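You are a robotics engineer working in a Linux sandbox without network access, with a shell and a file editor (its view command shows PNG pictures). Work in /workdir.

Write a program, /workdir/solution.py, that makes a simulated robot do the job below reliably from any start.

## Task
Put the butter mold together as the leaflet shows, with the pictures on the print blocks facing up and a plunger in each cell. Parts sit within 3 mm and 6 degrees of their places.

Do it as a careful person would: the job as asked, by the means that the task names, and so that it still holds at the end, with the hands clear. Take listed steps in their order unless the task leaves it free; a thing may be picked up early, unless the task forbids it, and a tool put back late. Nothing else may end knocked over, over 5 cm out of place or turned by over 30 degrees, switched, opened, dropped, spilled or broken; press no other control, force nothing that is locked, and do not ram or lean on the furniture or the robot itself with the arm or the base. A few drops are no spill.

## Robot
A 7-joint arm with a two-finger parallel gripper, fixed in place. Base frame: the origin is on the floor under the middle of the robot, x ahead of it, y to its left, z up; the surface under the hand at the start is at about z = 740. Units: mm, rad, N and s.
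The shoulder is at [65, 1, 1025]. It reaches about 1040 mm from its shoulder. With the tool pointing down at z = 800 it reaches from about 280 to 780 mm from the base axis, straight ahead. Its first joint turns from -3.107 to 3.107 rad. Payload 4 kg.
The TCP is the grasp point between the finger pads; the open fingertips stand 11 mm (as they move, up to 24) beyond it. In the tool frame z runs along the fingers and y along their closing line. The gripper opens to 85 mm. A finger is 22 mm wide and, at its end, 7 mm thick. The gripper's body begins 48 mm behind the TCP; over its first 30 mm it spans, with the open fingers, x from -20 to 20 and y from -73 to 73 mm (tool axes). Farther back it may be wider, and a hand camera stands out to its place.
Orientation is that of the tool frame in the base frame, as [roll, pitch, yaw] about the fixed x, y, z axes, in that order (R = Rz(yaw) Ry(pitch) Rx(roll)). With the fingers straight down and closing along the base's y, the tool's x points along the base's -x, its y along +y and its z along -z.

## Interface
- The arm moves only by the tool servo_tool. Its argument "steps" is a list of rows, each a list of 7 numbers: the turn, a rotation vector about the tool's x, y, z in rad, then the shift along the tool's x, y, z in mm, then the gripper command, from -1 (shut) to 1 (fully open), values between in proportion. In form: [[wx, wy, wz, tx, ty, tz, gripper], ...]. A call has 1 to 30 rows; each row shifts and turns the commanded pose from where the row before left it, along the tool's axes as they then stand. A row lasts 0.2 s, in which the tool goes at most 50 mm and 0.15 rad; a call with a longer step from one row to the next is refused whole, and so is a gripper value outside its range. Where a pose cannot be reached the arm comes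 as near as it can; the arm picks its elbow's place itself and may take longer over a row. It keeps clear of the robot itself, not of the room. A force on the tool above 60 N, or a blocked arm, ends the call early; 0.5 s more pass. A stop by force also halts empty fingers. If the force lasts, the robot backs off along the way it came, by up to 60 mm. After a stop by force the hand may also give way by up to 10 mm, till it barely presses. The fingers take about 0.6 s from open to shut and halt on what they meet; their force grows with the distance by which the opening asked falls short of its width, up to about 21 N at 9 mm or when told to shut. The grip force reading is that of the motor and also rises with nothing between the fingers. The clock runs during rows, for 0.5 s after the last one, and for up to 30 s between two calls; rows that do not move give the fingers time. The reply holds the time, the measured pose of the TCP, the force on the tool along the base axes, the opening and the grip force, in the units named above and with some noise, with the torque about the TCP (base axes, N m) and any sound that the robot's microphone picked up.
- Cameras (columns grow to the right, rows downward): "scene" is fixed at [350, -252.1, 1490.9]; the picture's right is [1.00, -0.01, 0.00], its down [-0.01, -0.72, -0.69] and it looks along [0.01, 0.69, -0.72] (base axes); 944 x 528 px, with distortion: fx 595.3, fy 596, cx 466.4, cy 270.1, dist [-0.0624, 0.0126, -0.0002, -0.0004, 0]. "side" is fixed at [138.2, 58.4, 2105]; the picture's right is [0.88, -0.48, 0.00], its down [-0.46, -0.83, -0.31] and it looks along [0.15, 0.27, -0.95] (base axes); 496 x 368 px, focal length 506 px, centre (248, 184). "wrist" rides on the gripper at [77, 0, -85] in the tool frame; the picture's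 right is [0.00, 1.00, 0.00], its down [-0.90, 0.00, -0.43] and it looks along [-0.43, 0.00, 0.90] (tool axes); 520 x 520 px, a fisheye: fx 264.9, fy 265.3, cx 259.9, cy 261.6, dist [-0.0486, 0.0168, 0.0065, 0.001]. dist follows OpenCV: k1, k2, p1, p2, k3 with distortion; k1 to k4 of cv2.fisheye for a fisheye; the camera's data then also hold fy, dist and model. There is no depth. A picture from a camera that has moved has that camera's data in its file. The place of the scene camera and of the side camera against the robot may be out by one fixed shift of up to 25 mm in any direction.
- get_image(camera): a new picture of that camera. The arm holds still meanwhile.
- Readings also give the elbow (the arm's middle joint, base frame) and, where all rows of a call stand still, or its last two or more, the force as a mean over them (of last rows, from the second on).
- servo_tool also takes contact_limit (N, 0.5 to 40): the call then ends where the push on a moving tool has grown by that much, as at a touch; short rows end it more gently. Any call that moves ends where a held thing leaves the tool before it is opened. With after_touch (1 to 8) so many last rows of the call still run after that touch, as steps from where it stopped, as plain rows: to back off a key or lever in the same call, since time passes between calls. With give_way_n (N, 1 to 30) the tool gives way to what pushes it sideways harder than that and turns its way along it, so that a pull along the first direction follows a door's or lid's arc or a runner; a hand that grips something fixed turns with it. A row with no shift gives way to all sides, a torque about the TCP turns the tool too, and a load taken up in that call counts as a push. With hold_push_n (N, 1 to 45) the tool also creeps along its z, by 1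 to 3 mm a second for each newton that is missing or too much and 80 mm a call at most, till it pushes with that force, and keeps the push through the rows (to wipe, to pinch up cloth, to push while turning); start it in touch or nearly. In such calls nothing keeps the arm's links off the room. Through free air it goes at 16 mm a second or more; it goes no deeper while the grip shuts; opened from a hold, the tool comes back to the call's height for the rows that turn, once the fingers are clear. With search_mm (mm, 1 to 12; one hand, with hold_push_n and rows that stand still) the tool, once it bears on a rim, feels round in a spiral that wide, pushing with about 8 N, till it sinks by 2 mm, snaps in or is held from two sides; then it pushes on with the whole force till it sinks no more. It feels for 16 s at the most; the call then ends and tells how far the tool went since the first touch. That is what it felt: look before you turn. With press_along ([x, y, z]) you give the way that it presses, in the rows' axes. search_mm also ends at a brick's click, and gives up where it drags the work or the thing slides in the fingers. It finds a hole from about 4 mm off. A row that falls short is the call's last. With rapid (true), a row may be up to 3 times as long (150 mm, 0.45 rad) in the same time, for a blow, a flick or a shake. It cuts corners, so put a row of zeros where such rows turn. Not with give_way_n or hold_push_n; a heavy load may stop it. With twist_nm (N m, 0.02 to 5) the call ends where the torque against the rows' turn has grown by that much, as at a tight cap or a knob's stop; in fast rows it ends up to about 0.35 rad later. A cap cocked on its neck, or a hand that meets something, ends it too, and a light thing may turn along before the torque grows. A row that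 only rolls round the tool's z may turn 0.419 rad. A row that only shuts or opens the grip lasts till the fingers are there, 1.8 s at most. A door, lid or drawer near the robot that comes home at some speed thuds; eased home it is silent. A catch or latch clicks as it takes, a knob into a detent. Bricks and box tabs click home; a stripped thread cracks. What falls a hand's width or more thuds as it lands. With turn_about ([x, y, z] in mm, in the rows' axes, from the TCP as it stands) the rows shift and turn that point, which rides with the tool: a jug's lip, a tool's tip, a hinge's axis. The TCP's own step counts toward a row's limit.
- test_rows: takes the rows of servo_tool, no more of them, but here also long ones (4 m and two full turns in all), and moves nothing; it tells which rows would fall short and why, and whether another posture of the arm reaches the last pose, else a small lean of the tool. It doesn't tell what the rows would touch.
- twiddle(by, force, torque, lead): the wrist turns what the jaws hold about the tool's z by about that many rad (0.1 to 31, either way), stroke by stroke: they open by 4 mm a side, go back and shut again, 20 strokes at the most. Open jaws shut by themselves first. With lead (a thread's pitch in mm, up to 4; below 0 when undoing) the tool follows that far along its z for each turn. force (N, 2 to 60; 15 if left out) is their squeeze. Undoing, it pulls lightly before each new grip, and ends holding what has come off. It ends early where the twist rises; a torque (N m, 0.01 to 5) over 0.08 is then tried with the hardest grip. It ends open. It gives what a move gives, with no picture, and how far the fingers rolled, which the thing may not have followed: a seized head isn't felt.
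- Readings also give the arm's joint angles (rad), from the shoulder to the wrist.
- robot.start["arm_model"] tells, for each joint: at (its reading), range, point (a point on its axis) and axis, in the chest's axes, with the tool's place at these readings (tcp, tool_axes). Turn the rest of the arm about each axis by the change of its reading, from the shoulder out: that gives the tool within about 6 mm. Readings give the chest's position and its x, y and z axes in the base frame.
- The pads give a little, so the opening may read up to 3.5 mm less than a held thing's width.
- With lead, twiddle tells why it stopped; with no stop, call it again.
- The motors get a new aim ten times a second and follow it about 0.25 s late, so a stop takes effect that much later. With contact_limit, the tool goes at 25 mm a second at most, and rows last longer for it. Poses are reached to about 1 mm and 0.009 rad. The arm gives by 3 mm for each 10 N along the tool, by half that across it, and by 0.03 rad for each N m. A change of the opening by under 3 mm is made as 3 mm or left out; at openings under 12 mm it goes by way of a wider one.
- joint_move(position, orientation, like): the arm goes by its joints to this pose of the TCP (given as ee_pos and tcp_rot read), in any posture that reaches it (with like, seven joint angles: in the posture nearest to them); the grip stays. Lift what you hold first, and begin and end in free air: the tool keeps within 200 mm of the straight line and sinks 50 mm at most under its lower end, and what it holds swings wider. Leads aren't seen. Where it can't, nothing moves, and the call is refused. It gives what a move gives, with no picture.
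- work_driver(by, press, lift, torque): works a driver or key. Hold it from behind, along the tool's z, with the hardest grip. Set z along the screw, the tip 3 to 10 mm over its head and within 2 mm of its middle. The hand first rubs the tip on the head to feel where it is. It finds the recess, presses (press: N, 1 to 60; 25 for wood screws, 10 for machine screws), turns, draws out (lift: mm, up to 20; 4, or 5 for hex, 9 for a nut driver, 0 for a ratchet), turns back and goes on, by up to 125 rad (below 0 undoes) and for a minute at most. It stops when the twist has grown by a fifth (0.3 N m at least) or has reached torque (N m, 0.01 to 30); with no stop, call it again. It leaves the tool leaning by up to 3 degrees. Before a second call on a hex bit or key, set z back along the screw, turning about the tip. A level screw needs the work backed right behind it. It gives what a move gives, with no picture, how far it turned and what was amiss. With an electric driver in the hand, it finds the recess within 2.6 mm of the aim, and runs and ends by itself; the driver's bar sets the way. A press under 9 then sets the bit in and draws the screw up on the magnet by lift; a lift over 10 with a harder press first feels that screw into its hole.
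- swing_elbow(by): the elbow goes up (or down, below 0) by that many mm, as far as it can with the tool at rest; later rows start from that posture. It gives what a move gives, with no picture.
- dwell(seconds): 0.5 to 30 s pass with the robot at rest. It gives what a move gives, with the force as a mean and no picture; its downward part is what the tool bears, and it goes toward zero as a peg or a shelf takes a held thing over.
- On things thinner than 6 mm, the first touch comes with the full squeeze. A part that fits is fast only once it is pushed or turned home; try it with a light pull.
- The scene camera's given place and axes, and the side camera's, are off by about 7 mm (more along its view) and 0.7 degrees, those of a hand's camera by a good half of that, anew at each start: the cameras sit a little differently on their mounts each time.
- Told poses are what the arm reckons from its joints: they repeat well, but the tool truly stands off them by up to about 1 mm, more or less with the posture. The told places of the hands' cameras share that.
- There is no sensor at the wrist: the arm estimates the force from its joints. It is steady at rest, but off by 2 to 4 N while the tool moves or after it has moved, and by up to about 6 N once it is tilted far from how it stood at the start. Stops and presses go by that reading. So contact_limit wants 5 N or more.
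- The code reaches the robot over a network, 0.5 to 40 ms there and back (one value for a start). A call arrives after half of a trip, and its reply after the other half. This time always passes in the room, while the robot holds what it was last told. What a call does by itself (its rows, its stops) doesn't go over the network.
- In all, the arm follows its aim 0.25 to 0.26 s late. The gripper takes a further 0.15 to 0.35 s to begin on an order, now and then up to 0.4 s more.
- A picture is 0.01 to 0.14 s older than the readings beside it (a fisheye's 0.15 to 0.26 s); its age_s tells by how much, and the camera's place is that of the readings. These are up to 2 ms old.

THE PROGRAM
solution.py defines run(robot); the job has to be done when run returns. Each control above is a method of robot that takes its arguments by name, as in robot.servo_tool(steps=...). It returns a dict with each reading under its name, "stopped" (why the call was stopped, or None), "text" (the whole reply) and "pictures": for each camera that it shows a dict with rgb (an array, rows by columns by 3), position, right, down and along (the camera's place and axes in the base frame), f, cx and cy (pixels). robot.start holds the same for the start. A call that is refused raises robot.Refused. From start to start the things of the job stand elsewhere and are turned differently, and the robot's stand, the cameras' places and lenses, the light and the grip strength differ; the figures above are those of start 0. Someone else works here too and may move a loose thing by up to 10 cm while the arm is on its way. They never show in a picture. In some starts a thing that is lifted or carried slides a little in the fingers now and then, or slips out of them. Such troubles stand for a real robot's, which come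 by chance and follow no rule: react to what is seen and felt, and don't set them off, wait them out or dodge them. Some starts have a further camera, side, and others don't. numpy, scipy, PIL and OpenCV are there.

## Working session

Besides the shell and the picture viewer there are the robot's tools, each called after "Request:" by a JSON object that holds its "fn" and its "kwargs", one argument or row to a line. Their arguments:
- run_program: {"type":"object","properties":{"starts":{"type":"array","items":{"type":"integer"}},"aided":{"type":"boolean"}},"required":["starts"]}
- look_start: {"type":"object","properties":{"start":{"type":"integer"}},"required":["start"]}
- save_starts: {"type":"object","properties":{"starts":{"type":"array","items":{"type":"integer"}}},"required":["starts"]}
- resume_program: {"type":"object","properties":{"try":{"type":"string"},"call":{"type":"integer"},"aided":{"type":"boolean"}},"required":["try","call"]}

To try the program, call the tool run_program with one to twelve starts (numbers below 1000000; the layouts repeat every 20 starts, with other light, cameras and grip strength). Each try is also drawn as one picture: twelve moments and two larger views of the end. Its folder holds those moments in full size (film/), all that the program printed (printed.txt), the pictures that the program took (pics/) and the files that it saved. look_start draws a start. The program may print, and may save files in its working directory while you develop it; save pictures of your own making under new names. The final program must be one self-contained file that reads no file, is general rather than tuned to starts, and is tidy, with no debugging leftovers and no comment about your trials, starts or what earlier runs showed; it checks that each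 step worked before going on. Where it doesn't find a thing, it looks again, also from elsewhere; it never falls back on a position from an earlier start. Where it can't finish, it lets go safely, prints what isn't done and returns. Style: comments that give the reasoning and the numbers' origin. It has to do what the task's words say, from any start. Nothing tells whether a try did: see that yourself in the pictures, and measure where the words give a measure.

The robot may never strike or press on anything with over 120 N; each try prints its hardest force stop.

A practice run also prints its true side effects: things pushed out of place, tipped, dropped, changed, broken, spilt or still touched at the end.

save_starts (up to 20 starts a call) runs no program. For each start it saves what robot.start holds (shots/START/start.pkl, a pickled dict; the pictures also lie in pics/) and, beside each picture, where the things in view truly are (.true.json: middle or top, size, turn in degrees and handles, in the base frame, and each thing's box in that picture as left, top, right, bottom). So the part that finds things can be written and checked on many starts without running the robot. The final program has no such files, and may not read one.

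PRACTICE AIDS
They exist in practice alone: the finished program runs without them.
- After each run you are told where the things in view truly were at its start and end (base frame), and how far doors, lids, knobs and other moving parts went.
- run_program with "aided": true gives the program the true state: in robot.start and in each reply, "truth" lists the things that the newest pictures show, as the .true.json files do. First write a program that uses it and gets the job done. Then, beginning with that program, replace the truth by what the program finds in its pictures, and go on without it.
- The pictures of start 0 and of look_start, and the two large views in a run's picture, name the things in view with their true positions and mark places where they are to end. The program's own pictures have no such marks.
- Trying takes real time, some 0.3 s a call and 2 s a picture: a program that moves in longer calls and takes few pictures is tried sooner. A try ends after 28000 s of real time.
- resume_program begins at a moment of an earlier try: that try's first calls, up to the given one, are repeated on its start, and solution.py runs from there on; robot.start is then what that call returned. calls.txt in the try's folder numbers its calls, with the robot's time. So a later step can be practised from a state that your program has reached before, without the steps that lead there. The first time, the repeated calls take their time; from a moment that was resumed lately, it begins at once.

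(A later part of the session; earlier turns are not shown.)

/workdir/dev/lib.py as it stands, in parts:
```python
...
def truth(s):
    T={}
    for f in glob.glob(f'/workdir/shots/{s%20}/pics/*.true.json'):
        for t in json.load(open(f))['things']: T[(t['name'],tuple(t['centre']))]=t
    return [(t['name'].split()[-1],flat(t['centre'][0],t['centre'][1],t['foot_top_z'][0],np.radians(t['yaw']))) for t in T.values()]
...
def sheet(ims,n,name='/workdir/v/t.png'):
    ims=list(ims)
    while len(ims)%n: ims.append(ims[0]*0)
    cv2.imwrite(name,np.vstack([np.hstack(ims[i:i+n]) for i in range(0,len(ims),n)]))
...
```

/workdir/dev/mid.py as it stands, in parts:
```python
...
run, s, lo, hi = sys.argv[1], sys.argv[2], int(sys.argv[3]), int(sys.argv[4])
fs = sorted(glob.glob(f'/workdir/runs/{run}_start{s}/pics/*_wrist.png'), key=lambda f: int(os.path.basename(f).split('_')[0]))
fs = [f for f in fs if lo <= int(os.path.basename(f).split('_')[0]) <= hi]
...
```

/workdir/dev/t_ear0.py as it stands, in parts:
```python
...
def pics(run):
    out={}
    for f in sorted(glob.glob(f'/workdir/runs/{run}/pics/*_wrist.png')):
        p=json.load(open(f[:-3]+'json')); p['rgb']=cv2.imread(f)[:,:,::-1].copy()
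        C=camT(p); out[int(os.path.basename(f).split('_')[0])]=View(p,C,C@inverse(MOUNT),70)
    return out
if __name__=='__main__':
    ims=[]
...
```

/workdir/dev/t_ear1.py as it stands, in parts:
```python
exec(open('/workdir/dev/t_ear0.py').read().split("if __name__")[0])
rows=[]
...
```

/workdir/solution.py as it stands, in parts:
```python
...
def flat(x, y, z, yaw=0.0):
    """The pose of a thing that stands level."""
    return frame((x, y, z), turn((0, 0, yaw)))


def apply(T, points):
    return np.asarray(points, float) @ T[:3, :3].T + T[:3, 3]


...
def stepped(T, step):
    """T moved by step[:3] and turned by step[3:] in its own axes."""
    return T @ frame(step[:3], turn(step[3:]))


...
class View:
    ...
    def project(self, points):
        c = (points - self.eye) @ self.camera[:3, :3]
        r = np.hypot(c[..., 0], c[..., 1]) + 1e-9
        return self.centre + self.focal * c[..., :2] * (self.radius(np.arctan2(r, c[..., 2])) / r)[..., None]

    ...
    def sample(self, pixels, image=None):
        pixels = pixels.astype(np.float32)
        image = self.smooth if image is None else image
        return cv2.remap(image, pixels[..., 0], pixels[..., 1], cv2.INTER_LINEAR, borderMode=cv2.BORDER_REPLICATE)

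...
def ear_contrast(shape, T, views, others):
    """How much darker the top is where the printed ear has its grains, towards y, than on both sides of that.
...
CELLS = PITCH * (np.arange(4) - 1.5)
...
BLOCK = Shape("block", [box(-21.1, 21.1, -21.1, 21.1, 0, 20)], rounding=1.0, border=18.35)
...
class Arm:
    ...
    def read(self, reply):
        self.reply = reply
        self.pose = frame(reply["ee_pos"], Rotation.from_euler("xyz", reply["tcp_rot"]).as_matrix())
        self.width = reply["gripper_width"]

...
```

Request:
{"fn": "run_program", "kwargs": {
  "starts": [128,129,130,131,132,133,135,136,137,139]
}}

```text
start 128: the program ran to its end; ended at 884 s after 488 calls; force stops 0; side effects: none; picture: runs/057_start128/film.png
truly, at the start (base frame, mm): marble mold base middle [272.0, 481.0, 752.0], turned 45.0 degrees; print block middle [412.0, 175.0, 754.0], turned -46.0 degrees; print block middle [462.0, 224.0, 754.0], turned -46.0 degrees; print block middle [512.0, 273.0, 754.0], turned -46.0 degrees; print block middle [668.0, 399.0, 750.0], turned -135.0 degrees; grooved side board middle [30.0, 715.0, 775.0], turned 41.0 degrees; grooved side board middle [70.0, 670.0, 775.0], turned 41.0 degrees; mold divider middle [40.0, 537.0, 777.0], turned 41.0 degrees; mold divider middle [81.0, 573.0, 777.0], turned 41.0 degrees; mold divider middle [123.0, 609.0, 777.0], turned 41.0 degrees; mold divider middle [164.0, 646.0, 777.0], turned 41.0 degrees; mold divider middle [205.0, 682.0, 777.0], turned 41.0 degrees; mold clamp middle [542.0, 79.0, 771.0], turned 89.0 degrees; mold clamp middle [643.0, 150.0, 771.0], turned 132.0 degrees; butter plunger middle [466.0, 119.0, 780.0], turned -46.0 degrees; butter plunger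 middle [516.0, 168.0, 780.0], turned -46.0 degrees
truly, at the end (base frame, mm): marble mold base middle [272.0, 481.0, 752.0], turned 45.0 degrees; print block middle [291.0, 500.0, 769.0], turned 45.0 degrees; print block middle [215.0, 424.0, 769.0], turned 45.0 degrees; print block middle [253.0, 462.0, 769.0], turned 45.0 degrees; print block middle [329.0, 539.0, 769.0], turned 45.0 degrees; grooved side board middle [253.0, 501.0, 785.0], turned -135.0 degrees; grooved side board middle [292.0, 461.0, 785.0], turned 45.0 degrees; mold divider middle [310.0, 519.0, 797.0], turned 45.0 degrees; mold divider middle [272.0, 482.0, 797.0], turned 45.0 degrees; mold divider middle [234.0, 443.0, 797.0], turned 45.0 degrees; mold divider middle [196.0, 404.0, 797.0], turned 45.0 degrees; mold divider middle [348.0, 558.0, 797.0], turned 45.0 degrees; mold clamp middle [364.0, 574.0, 815.0], turned -135.0 degrees; mold clamp middle [181.0, 388.0, 815.0], turned -135.0 degrees; butter plunger middle [216.0, 424.0, 815.0], turned 46.0 degrees; butter plunger middle [254.0, 462.0, 815.0], turned 45.0 degrees
Hitch: a block slipped out

start 129: the program ran to its end; ended at 856 s after 456 calls; force stops 0; side effects: none; picture: runs/057_start129/film.png
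truly, at the start (base frame, mm): marble mold base middle [348.0, 454.0, 752.0], turned 133.0 degrees; print block middle [408.0, 170.0, 754.0], turned -46.0 degrees; print block middle [458.0, 219.0, 754.0], turned -46.0 degrees; print block middle [508.0, 268.0, 754.0], turned -46.0 degrees; print block middle [645.0, 420.0, 750.0], turned 15.0 degrees; grooved side board middle [39.0, 694.0, 775.0], turned 48.0 degrees; grooved side board middle [83.0, 654.0, 775.0], turned 48.0 degrees; mold divider middle [68.0, 519.0, 777.0], turned 48.0 degrees; mold divider middle [105.0, 559.0, 777.0], turned 48.0 degrees; mold divider middle [142.0, 600.0, 777.0], turned 48.0 degrees; mold divider middle [180.0, 641.0, 777.0], turned 48.0 degrees; mold divider middle [217.0, 681.0, 777.0], turned 48.0 degrees; mold clamp middle [575.0, 91.0, 769.0], turned -111.0 degrees; mold clamp middle [620.0, 178.0, 771.0], turned 146.0 degrees; butter plunger middle [508.0, 57.0, 780.0], turned 79.0 degrees; butter plunger middle [512.0, 163.0, 780.0], turned -46.0 degrees
truly, at the end (base frame, mm): marble mold base middle [348.0, 454.0, 752.0], turned 133.0 degrees; print block middle [367.0, 435.0, 769.0], turned 133.0 degrees; print block middle [330.0, 474.0, 769.0], turned 133.0 degrees; print block middle [293.0, 513.0, 769.0], turned 133.0 degrees; print block middle [404.0, 395.0, 769.0], turned 133.0 degrees; grooved side board middle [368.0, 473.0, 785.0], turned 133.0 degrees; grooved side board middle [327.0, 435.0, 785.0], turned -47.0 degrees; mold divider middle [422.0, 375.0, 797.0], turned -47.0 degrees; mold divider middle [385.0, 415.0, 797.0], turned -47.0 degrees; mold divider middle [348.0, 454.0, 797.0], turned -47.0 degrees; mold divider middle [311.0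, 494.0, 797.0], turned -48.0 degrees; mold divider middle [274.0, 533.0, 797.0], turned -47.0 degrees; mold clamp middle [258.0, 550.0, 815.0], turned -47.0 degrees; mold clamp middle [438.0, 358.0, 815.0], turned 133.0 degrees; butter plunger middle [329.0, 474.0, 815.0], turned 132.0 degrees; butter plunger middle [292.0, 513.0, 815.0], turned 42.0 degrees

start 130: the program ran to its end; ended at 783 s after 418 calls; force stops 0; side effects: none; picture: runs/057_start130/film.png
truly, at the start (base frame, mm): marble mold base middle [475.0, 68.0, 752.0], turned -92.0 degrees; print block middle [363.0, -165.0, 754.0], turned -90.0 degrees; print block middle [433.0, -165.0, 754.0], turned -90.0 degrees; print block middle [503.0, -165.0, 754.0], turned -90.0 degrees; print block middle [756.0, -257.0, 750.0], turned 52.0 degrees; grooved side board middle [466.0, 488.0, 775.0], turned 4.0 degrees; grooved side board middle [471.0, 428.0, 775.0], turned 4.0 degrees; mold divider middle [367.0, 340.0, 777.0], turned 4.0 degrees; mold divider middle [422.0, 344.0, 777.0], turned 4.0 degrees; mold divider middle [477.0, 348.0, 777.0], turned 4.0 degrees; mold divider middle [532.0, 353.0, 777.0], turned 4.0 degrees; mold divider middle [586.0, 357.0, 777.0], turned 4.0 degrees; mold clamp middle [346.0, -330.0, 769.0], turned -74.0 degrees; mold clamp middle [537.0, -332.0, 771.0], turned -109.0 degrees; butter plunger middle [363.0, -243.0, 780.0], turned -90.0 degrees; butter plunger middle [438.0, -269.0, 780.0], turned -102.0 degrees
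truly, at the end (base frame, mm): marble mold base middle [475.0, 68.0, 752.0], turned -92.0 degrees; print block middle [475.0, 40.0, 769.0], turned 88.0 degrees; print block middle [478.0, 149.0, 769.0], turned 88.0 degrees; print block middle [477.0, 94.0, 769.0], turned 89.0 degrees; print block middle [473.0, -13.0, 769.0], turned 88.0 degrees; grooved side board middle [448.0, 69.0, 785.0], turned -92.0 degrees; grooved side board middle [503.0, 67.0, 785.0], turned 88.0 degrees; mold divider middle [472.0, -40.0, 797.0], turned -92.0 degrees; mold divider middle [474.0, 14.0, 797.0], turned -92.0 degrees; mold divider middle [479.0, 176.0, 797.0], turned -92.0 degrees; mold divider middle [476.0, 68.0, 797.0], turned -92.0 degrees; mold divider middle [478.0, 122.0, 797.0], turned -92.0 degrees; mold clamp middle [480.0, 200.0, 815.0], turned 88.0 degrees; mold clamp middle [471.0, -62.0, 815.0], turned -92.0 degrees; butter plunger middle [478.0, 149.0, 815.0], turned -1.0 degrees; butter plunger middle [473.0, -13.0, 815.0], turned -92.0 degrees

start 131: the program ran to its end; ended at 821 s after 450 calls; force stops 0; side effects: none; picture: runs/057_start131/film.png
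truly, at the start (base frame, mm): marble mold base middle [477.0, 308.0, 752.0], turned -16.0 degrees; print block middle [535.0, 37.0, 754.0], turned -45.0 degrees; print block middle [584.0, 86.0, 754.0], turned -45.0 degrees; print block middle [634.0, 136.0, 754.0], turned -45.0 degrees; print block middle [837.0, 209.0, 750.0], turned 126.0 degrees; grooved side board middle [165.0, 570.0, 775.0], turned 41.0 degrees; grooved side board middle [204.0, 524.0, 775.0], turned 41.0 degrees; mold divider middle [172.0, 392.0, 777.0], turned 41.0 degrees; mold divider middle [214.0, 428.0, 777.0], turned 41.0 degrees; mold divider middle [256.0, 464.0, 777.0], turned 41.0 degrees; mold divider middle [298.0, 499.0, 777.0], turned 41.0 degrees; mold divider middle [339.0, 535.0, 777.0], turned 41.0 degrees; mold clamp middle [669.0, -41.0, 771.0], turned -45.0 degrees; mold clamp middle [738.0, -12.0, 771.0], turned -46.0 degrees; butter plunger middle [578.0, -7.0, 780.0], turned -22.0 degrees; butter plunger middle [639.0, 31.0, 780.0], turned -45.0 degrees
truly, at the end (base frame, mm): marble mold base middle [477.0, 308.0, 752.0], turned -16.0 degrees; print block middle [451.0, 315.0, 769.0], turned 164.0 degrees; print block middle [399.0, 330.0, 769.0], turned 164.0 degrees; print block middle [555.0, 286.0, 769.0], turned 164.0 degrees; print block middle [502.0, 301.0, 769.0], turned 164.0 degrees; grooved side board middle [469.0, 281.0, 785.0], turned -16.0 degrees; grooved side board middle [484.0, 336.0, 785.0], turned 164.0 degrees; mold divider middle [581.0, 279.0, 797.0], turned -16.0 degrees; mold divider middle [529.0, 294.0, 797.0], turned -16.0 degrees; mold divider middle [476.0, 309.0, 797.0], turned -16.0 degrees; mold divider middle [425.0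, 323.0, 797.0], turned -16.0 degrees; mold divider middle [373.0, 338.0, 797.0], turned -16.0 degrees; mold clamp middle [602.0, 273.0, 815.0], turned -16.0 degrees; mold clamp middle [350.0, 344.0, 815.0], turned -16.0 degrees; butter plunger middle [554.0, 286.0, 815.0], turned -16.0 degrees; butter plunger middle [501.0, 302.0, 815.0], turned -16.0 degrees

start 132: the program ran to its end; ended at 747 s after 411 calls; force stops 0; side effects: none; picture: runs/057_start132/film.png
truly, at the start (base frame, mm): marble mold base middle [482.0, -177.0, 752.0], turned -176.0 degrees; print block middle [353.0, -325.0, 754.0], turned -88.0 degrees; print block middle [423.0, -323.0, 754.0], turned -88.0 degrees; print block middle [493.0, -321.0, 754.0], turned -88.0 degrees; print block middle [563.0, -318.0, 754.0], turned -88.0 degrees; grooved side board middle [440.0, 313.0, 775.0], turned 10.0 degrees; grooved side board middle [451.0, 254.0, 775.0], turned 10.0 degrees; mold divider middle [358.0, 155.0, 777.0], turned 10.0 degrees; mold divider middle [412.0, 165.0, 777.0], turned 10.0 degrees; mold divider middle [466.0, 175.0, 777.0], turned 10.0 degrees; mold divider middle [520.0, 185.0, 777.0], turned 10.0 degrees; mold divider middle [574.0, 195.0, 777.0], turned 10.0 degrees; mold clamp middle [369.0, -473.0, 771.0], turned 58.0 degrees; mold clamp middle [502.0, -481.0, 771.0], turned 128.0 degrees; butter plunger middle [355.0, -403.0, 780.0], turned -88.0 degrees; butter plunger middle [425.0, -401.0, 780.0], turned -88.0 degrees
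truly, at the end (base frame, mm): marble mold base middle [482.0, -177.0, 752.0], turned -176.0 degrees; print block middle [563.0, -171.0, 769.0], turned 4.0 degrees; print block middle [510.0, -175.0, 769.0], turned 4.0 degrees; print block middle [455.0, -179.0, 769.0], turned 4.0 degrees; print block middle [401.0, -182.0, 769.0], turned 4.0 degrees; grooved side board middle [480.0, -149.0, 785.0], turned -176.0 degrees; grooved side board middle [484.0, -205.0, 785.0], turned 4.0 degrees; mold divider middle [374.0, -184.0, 797.0], turned 4.0 degrees; mold divider middle [536.0, -173.0, 797.0], turned 4.0 degrees; mold divider middle [482.0, -177.0, 797.0], turned 4.0 degrees; mold divider middle [590.0, -170.0, 797.0], turned 4.0 degrees; mold divider middle [428.0, -181.0, 797.0], turned 4.0 degrees; mold clamp middle [352.0, -186.0, 815.0], turned 4.0 degrees; mold clamp middle [612.0, -168.0, 815.0], turned -176.0 degrees; butter plunger middle [563.0, -171.0, 815.0], turned -87.0 degrees; butter plunger middle [509.0, -175.0, 815.0], turned -87.0 degrees

start 133: the program ran to its end; ended at 765 s after 418 calls; force stops 0; side effects: none; picture: runs/057_start133/film.png
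truly, at the start (base frame, mm): marble mold base middle [381.0, 434.0, 752.0], turned -45.0 degrees; print block middle [444.0, 140.0, 754.0], turned -45.0 degrees; print block middle [494.0, 189.0, 754.0], turned -45.0 degrees; print block middle [543.0, 239.0, 754.0], turned -45.0 degrees; print block middle [746.0, 278.0, 750.0], turned -173.0 degrees; grooved side board middle [46.0, 673.0, 775.0], turned 45.0 degrees; grooved side board middle [88.0, 630.0, 775.0], turned 45.0 degrees; mold divider middle [66.0, 496.0, 777.0], turned 45.0 degrees; mold divider middle [105.0, 535.0, 777.0], turned 45.0 degrees; mold divider middle [144.0, 573.0, 777.0], turned 45.0 degrees; mold divider middle [184.0, 612.0, 777.0], turned 45.0 degrees; mold divider middle [223.0, 650.0, 777.0], turned 45.0 degrees; mold clamp middle [558.0, 35.0, 771.0], turned -167.0 degrees; mold clamp middle [665.0, 135.0, 771.0], turned -51.0 degrees; butter plunger middle [499.0, 85.0, 780.0], turned -45.0 degrees; butter plunger middle [549.0, 134.0, 780.0], turned -45.0 degrees
truly, at the end (base frame, mm): marble mold base middle [381.0, 434.0, 752.0], turned -45.0 degrees; print block middle [401.0, 415.0, 769.0], turned 135.0 degrees; print block middle [324.0, 493.0, 769.0], turned 135.0 degrees; print block middle [362.0, 454.0, 769.0], turned 135.0 degrees; print block middle [439.0, 377.0, 769.0], turned 135.0 degrees; grooved side board middle [401.0, 455.0, 785.0], turned 135.0 degrees; grooved side board middle [361.0, 415.0, 785.0], turned -45.0 degrees; mold divider middle [305.0, 511.0, 797.0], turned -45.0 degrees; mold divider middle [458.0, 358.0, 797.0], turned -45.0 degrees; mold divider middle [420.0, 396.0, 797.0], turned -45.0 degrees; mold divider middle [381.0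, 435.0, 797.0], turned -45.0 degrees; mold divider middle [343.0, 473.0, 797.0], turned -45.0 degrees; mold clamp middle [288.0, 528.0, 815.0], turned -45.0 degrees; mold clamp middle [473.0, 342.0, 815.0], turned -45.0 degrees; butter plunger middle [325.0, 492.0, 815.0], turned 44.0 degrees; butter plunger middle [363.0, 454.0, 815.0], turned -45.0 degrees

start 135: the program ran to its end; ended at 803 s after 450 calls; force stops 0; side effects: none; picture: runs/057_start135/film.png
truly, at the start (base frame, mm): marble mold base middle [478.0, 79.0, 752.0], turned -132.0 degrees; print block middle [357.0, -158.0, 754.0], turned -88.0 degrees; print block middle [427.0, -156.0, 754.0], turned -88.0 degrees; print block middle [497.0, -153.0, 754.0], turned -88.0 degrees; print block middle [760.0, -216.0, 750.0], turned -68.0 degrees; grooved side board middle [442.0, 486.0, 775.0], turned 3.0 degrees; grooved side board middle [445.0, 426.0, 775.0], turned 3.0 degrees; mold divider middle [339.0, 341.0, 777.0], turned 3.0 degrees; mold divider middle [394.0, 343.0, 777.0], turned 3.0 degrees; mold divider middle [449.0, 346.0, 777.0], turned 3.0 degrees; mold divider middle [504.0, 349.0, 777.0], turned 3.0 degrees; mold divider middle [559.0, 352.0, 777.0], turned 3.0 degrees; mold clamp middle [415.0, -327.0, 769.0], turned 0.0 degrees; mold clamp middle [605.0, -306.0, 769.0], turned -144.0 degrees; butter plunger middle [360.0, -236.0, 780.0], turned -88.0 degrees; butter plunger middle [430.0, -234.0, 780.0], turned -88.0 degrees
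truly, at the end (base frame, mm): marble mold base middle [478.0, 79.0, 752.0], turned -132.0 degrees; print block middle [424.0, 19.0, 769.0], turned 48.0 degrees; print block middle [532.0, 140.0, 769.0], turned 48.0 degrees; print block middle [496.0, 100.0, 769.0], turned 48.0 degrees; print block middle [460.0, 60.0, 769.0], turned 48.0 degrees; grooved side board middle [457.0, 98.0, 785.0], turned -132.0 degrees; grooved side board middle [499.0, 60.0, 785.0], turned 48.0 degrees; mold divider middle [406.0, -1.0, 797.0], turned -132.0 degrees; mold divider middle [442.0, 39.0, 797.0], turned 48.0 degrees; mold divider middle [478.0, 80.0, 797.0], turned 48.0 degrees; mold divider middle [514.0, 120.0, 797.0], turned 48.0 degrees; mold divider middle [550.0, 160.0, 797.0], turned 48.0 degrees; mold clamp middle [391.0, -19.0, 815.0], turned 48.0 degrees; mold clamp middle [565.0, 176.0, 815.0], turned -132.0 degrees; butter plunger middle [461.0, 59.0, 815.0], turned -42.0 degrees; butter plunger middle [497.0, 99.0, 815.0], turned -42.0 degrees

start 136: the program ran to its end; ended at 745 s after 415 calls; force stops 0; side effects: none; picture: runs/057_start136/film.png
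truly, at the start (base frame, mm): marble mold base middle [399.0, 449.0, 752.0], turned -130.0 degrees; print block middle [573.0, 142.0, 754.0], turned -37.0 degrees; print block middle [615.0, 198.0, 754.0], turned -37.0 degrees; print block middle [657.0, 254.0, 754.0], turned -37.0 degrees; print block middle [699.0, 310.0, 754.0], turned -37.0 degrees; grooved side board middle [198.0, 675.0, 775.0], turned 44.0 degrees; grooved side board middle [240.0, 631.0, 775.0], turned 44.0 degrees; mold divider middle [216.0, 498.0, 777.0], turned 44.0 degrees; mold divider middle [255.0, 536.0, 777.0], turned 44.0 degrees; mold divider middle [295.0, 574.0, 777.0], turned 44.0 degrees; mold divider middle [335.0, 612.0, 777.0], turned 44.0 degrees; mold divider middle [375.0, 650.0, 777.0], turned 44.0 degrees; mold clamp middle [713.0, 74.0, 771.0], turned 75.0 degrees; mold clamp middle [781.0, 137.0, 769.0], turned 55.0 degrees; butter plunger middle [636.0, 95.0, 780.0], turned -37.0 degrees; butter plunger middle [678.0, 151.0, 780.0], turned -37.0 degrees
truly, at the end (base frame, mm): marble mold base middle [399.0, 449.0, 752.0], turned -130.0 degrees; print block middle [346.0, 388.0, 769.0], turned 49.0 degrees; print block middle [381.0, 429.0, 769.0], turned 49.0 degrees; print block middle [417.0, 470.0, 769.0], turned 49.0 degrees; print block middle [452.0, 511.0, 769.0], turned 49.0 degrees; grooved side board middle [378.0, 467.0, 785.0], turned -131.0 degrees; grooved side board middle [420.0, 431.0, 785.0], turned 49.0 degrees; mold divider middle [434.0, 490.0, 797.0], turned 50.0 degrees; mold divider middle [399.0, 449.0, 797.0], turned 49.0 degrees; mold divider middle [363.0, 408.0, 797.0], turned 49.0 degrees; mold divider middle [328.0, 367.0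, 797.0], turned 49.0 degrees; mold divider middle [470.0, 531.0, 797.0], turned 49.0 degrees; mold clamp middle [314.0, 350.0, 815.0], turned 49.0 degrees; mold clamp middle [484.0, 548.0, 815.0], turned 49.0 degrees; butter plunger middle [346.0, 388.0, 815.0], turned 49.0 degrees; butter plunger middle [453.0, 511.0, 815.0], turned -41.0 degrees

start 137: the program ran to its end; ended at 776 s after 428 calls; force stops 0; side effects: none; picture: runs/057_start137/film.png
truly, at the start (base frame, mm): marble mold base middle [427.0, 473.0, 752.0], turned 148.0 degrees; print block middle [462.0, 166.0, 754.0], turned -45.0 degrees; print block middle [511.0, 216.0, 754.0], turned -45.0 degrees; print block middle [560.0, 266.0, 754.0], turned -45.0 degrees; print block middle [712.0, 354.0, 750.0], turned -33.0 degrees; grooved side board middle [90.0, 688.0, 775.0], turned 44.0 degrees; grooved side board middle [132.0, 645.0, 775.0], turned 44.0 degrees; mold divider middle [109.0, 511.0, 777.0], turned 44.0 degrees; mold divider middle [148.0, 550.0, 777.0], turned 44.0 degrees; mold divider middle [188.0, 588.0, 777.0], turned 44.0 degrees; mold divider middle [227.0, 626.0, 777.0], turned 44.0 degrees; mold divider middle [267.0, 664.0, 777.0], turned 44.0 degrees; mold clamp middle [597.0, 89.0, 771.0], turned -45.0 degrees; mold clamp middle [694.0, 156.0, 769.0], turned -153.0 degrees; butter plunger middle [546.0, 102.0, 780.0], turned -141.0 degrees; butter plunger middle [566.0, 161.0, 780.0], turned -45.0 degrees
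truly, at the end (base frame, mm): marble mold base middle [427.0, 473.0, 752.0], turned 148.0 degrees; print block middle [451.0, 458.0, 769.0], turned 148.0 degrees; print block middle [359.0, 516.0, 769.0], turned 148.0 degrees; print block middle [405.0, 487.0, 769.0], turned 148.0 degrees; print block middle [496.0, 430.0, 769.0], turned 148.0 degrees; grooved side board middle [442.0, 497.0, 785.0], turned 148.0 degrees; grooved side board middle [413.0, 449.0, 785.0], turned -32.0 degrees; mold divider middle [519.0, 416.0, 797.0], turned -32.0 degrees; mold divider middle [473.0, 444.0, 797.0], turned -32.0 degrees; mold divider middle [427.0, 473.0, 797.0], turned -31.0 degrees; mold divider middle [381.0, 501.0, 797.0], turned -32.0 degrees; mold divider middle [336.0, 530.0, 797.0], turned -32.0 degrees; mold clamp middle [538.0, 403.0, 815.0], turned -32.0 degrees; mold clamp middle [316.0, 542.0, 815.0], turned -32.0 degrees; butter plunger middle [404.0, 488.0, 815.0], turned -122.0 degrees; butter plunger middle [359.0, 516.0, 815.0], turned -32.0 degrees

start 139: the program ran to its end; ended at 734 s after 412 calls; force stops 0; side effects: none; picture: runs/057_start139/film.png
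truly, at the start (base frame, mm): marble mold base middle [398.0, 333.0, 752.0], turned -124.0 degrees; print block middle [450.0, 158.0, 754.0], turned -50.0 degrees; print block middle [504.0, 204.0, 754.0], turned -50.0 degrees; print block middle [557.0, 249.0, 754.0], turned -50.0 degrees; print block middle [618.0, 299.0, 754.0], turned -87.0 degrees; grooved side board middle [71.0, 669.0, 775.0], turned 38.0 degrees; grooved side board middle [108.0, 622.0, 775.0], turned 38.0 degrees; mold divider middle [72.0, 491.0, 777.0], turned 38.0 degrees; mold divider middle [115.0, 525.0, 777.0], turned 38.0 degrees; mold divider middle [158.0, 559.0, 777.0], turned 38.0 degrees; mold divider middle [201.0, 594.0, 777.0], turned 38.0 degrees; mold divider middle [244.0, 628.0, 777.0], turned 38.0 degrees; mold clamp middle [578.0, 70.0, 771.0], turned -50.0 degrees; mold clamp middle [694.0, 123.0, 769.0], turned 3.0 degrees; butter plunger middle [501.0, 99.0, 780.0], turned -50.0 degrees; butter plunger middle [554.0, 144.0, 780.0], turned -50.0 degrees
truly, at the end (base frame, mm): marble mold base middle [398.0, 333.0, 752.0], turned -124.0 degrees; print block middle [443.0, 401.0, 769.0], turned 56.0 degrees; print block middle [413.0, 356.0, 769.0], turned 56.0 degrees; print block middle [383.0, 311.0, 769.0], turned 56.0 degrees; print block middle [353.0, 266.0, 769.0], turned 56.0 degrees; grooved side board middle [375.0, 349.0, 785.0], turned -124.0 degrees; grooved side board middle [421.0, 317.0, 785.0], turned 56.0 degrees; mold divider middle [338.0, 243.0, 797.0], turned 56.0 degrees; mold divider middle [398.0, 333.0, 797.0], turned 56.0 degrees; mold divider middle [368.0, 288.0, 797.0], turned 55.0 degrees; mold divider middle [428.0, 378.0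, 797.0], turned 55.0 degrees; mold divider middle [458.0, 423.0, 797.0], turned 56.0 degrees; mold clamp middle [326.0, 225.0, 815.0], turned 56.0 degrees; mold clamp middle [471.0, 442.0, 815.0], turned 56.0 degrees; butter plunger middle [443.0, 401.0, 815.0], turned -34.0 degrees; butter plunger middle [414.0, 356.0, 815.0], turned -35.0 degrees
```

```bash
cd /workdir; cp solution.py bak/final_057.py; rm -rf bak/src12; cp -r src bak/src12; export OMP_NUM_THREADS=1 OPENBLAS_NUM_THREADS=1; cat > dev/ends2.py <<'EOF'
"""For each try: the base seen from above (rectified) in the best picture of the seated blocks, and in the last pictures."""
exec(open('/workdir/dev/t_ear0.py').read().split("if __name__")[0])
run=sys.argv[1]; ims=[]
def rect(v,B,z):
    xs,ys=np.meshgrid(np.arange(-165,165,.5),np.arange(50,-50,-.5))
    return v.sample(v.project(apply(B,np.stack([xs,ys,z+0*xs],-1).reshape(-1,3)).reshape(xs.shape+(3,))),v.rgb)[:,:,::-1].astype(np.uint8).copy()
for s in map(int,sys.argv[2:]):
    V=pics(f'{run}_start{s}'); B=[T for n,T in truth(s) if n=='base'][0]
    def score(v):
        c=[]
        for x in CELLS:
            T=B@flat(x,0,19.1)
            if np.linalg.norm(v.eye-T[:3,3])>400: return -1
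            c.append(max(ear_contrast(BLOCK,stepped(T,(dx,dy,0,0,0,k*np.pi/2)),[v],[]) for k in range(4) for dx,dy in ((0,0),(2,0),(-2,0))))
        return min(c)
    i=max([i for i in V if 100<i<330],key=lambda i:score(V[i]))
    a=rect(V[i],B,39); cv2.putText(a,f'{s} pic {i}',(3,14),0,.5,(0,0,255))
    last=sorted(V)[-4:]; j=min(last,key=lambda j:np.linalg.norm((V[j].eye-B[:3,3])[:2]))
    b=rect(V[j],B,90); cv2.putText(b,f'{s} pic {j}',(3,14),0,.5,(0,0,255))
    ims+=[a,b]
sheet(ims,2)
EOF
python3 dev/ends2.py 057 128 129 130 131 132 133 135 136 137 139
```

```text
(no output)
```

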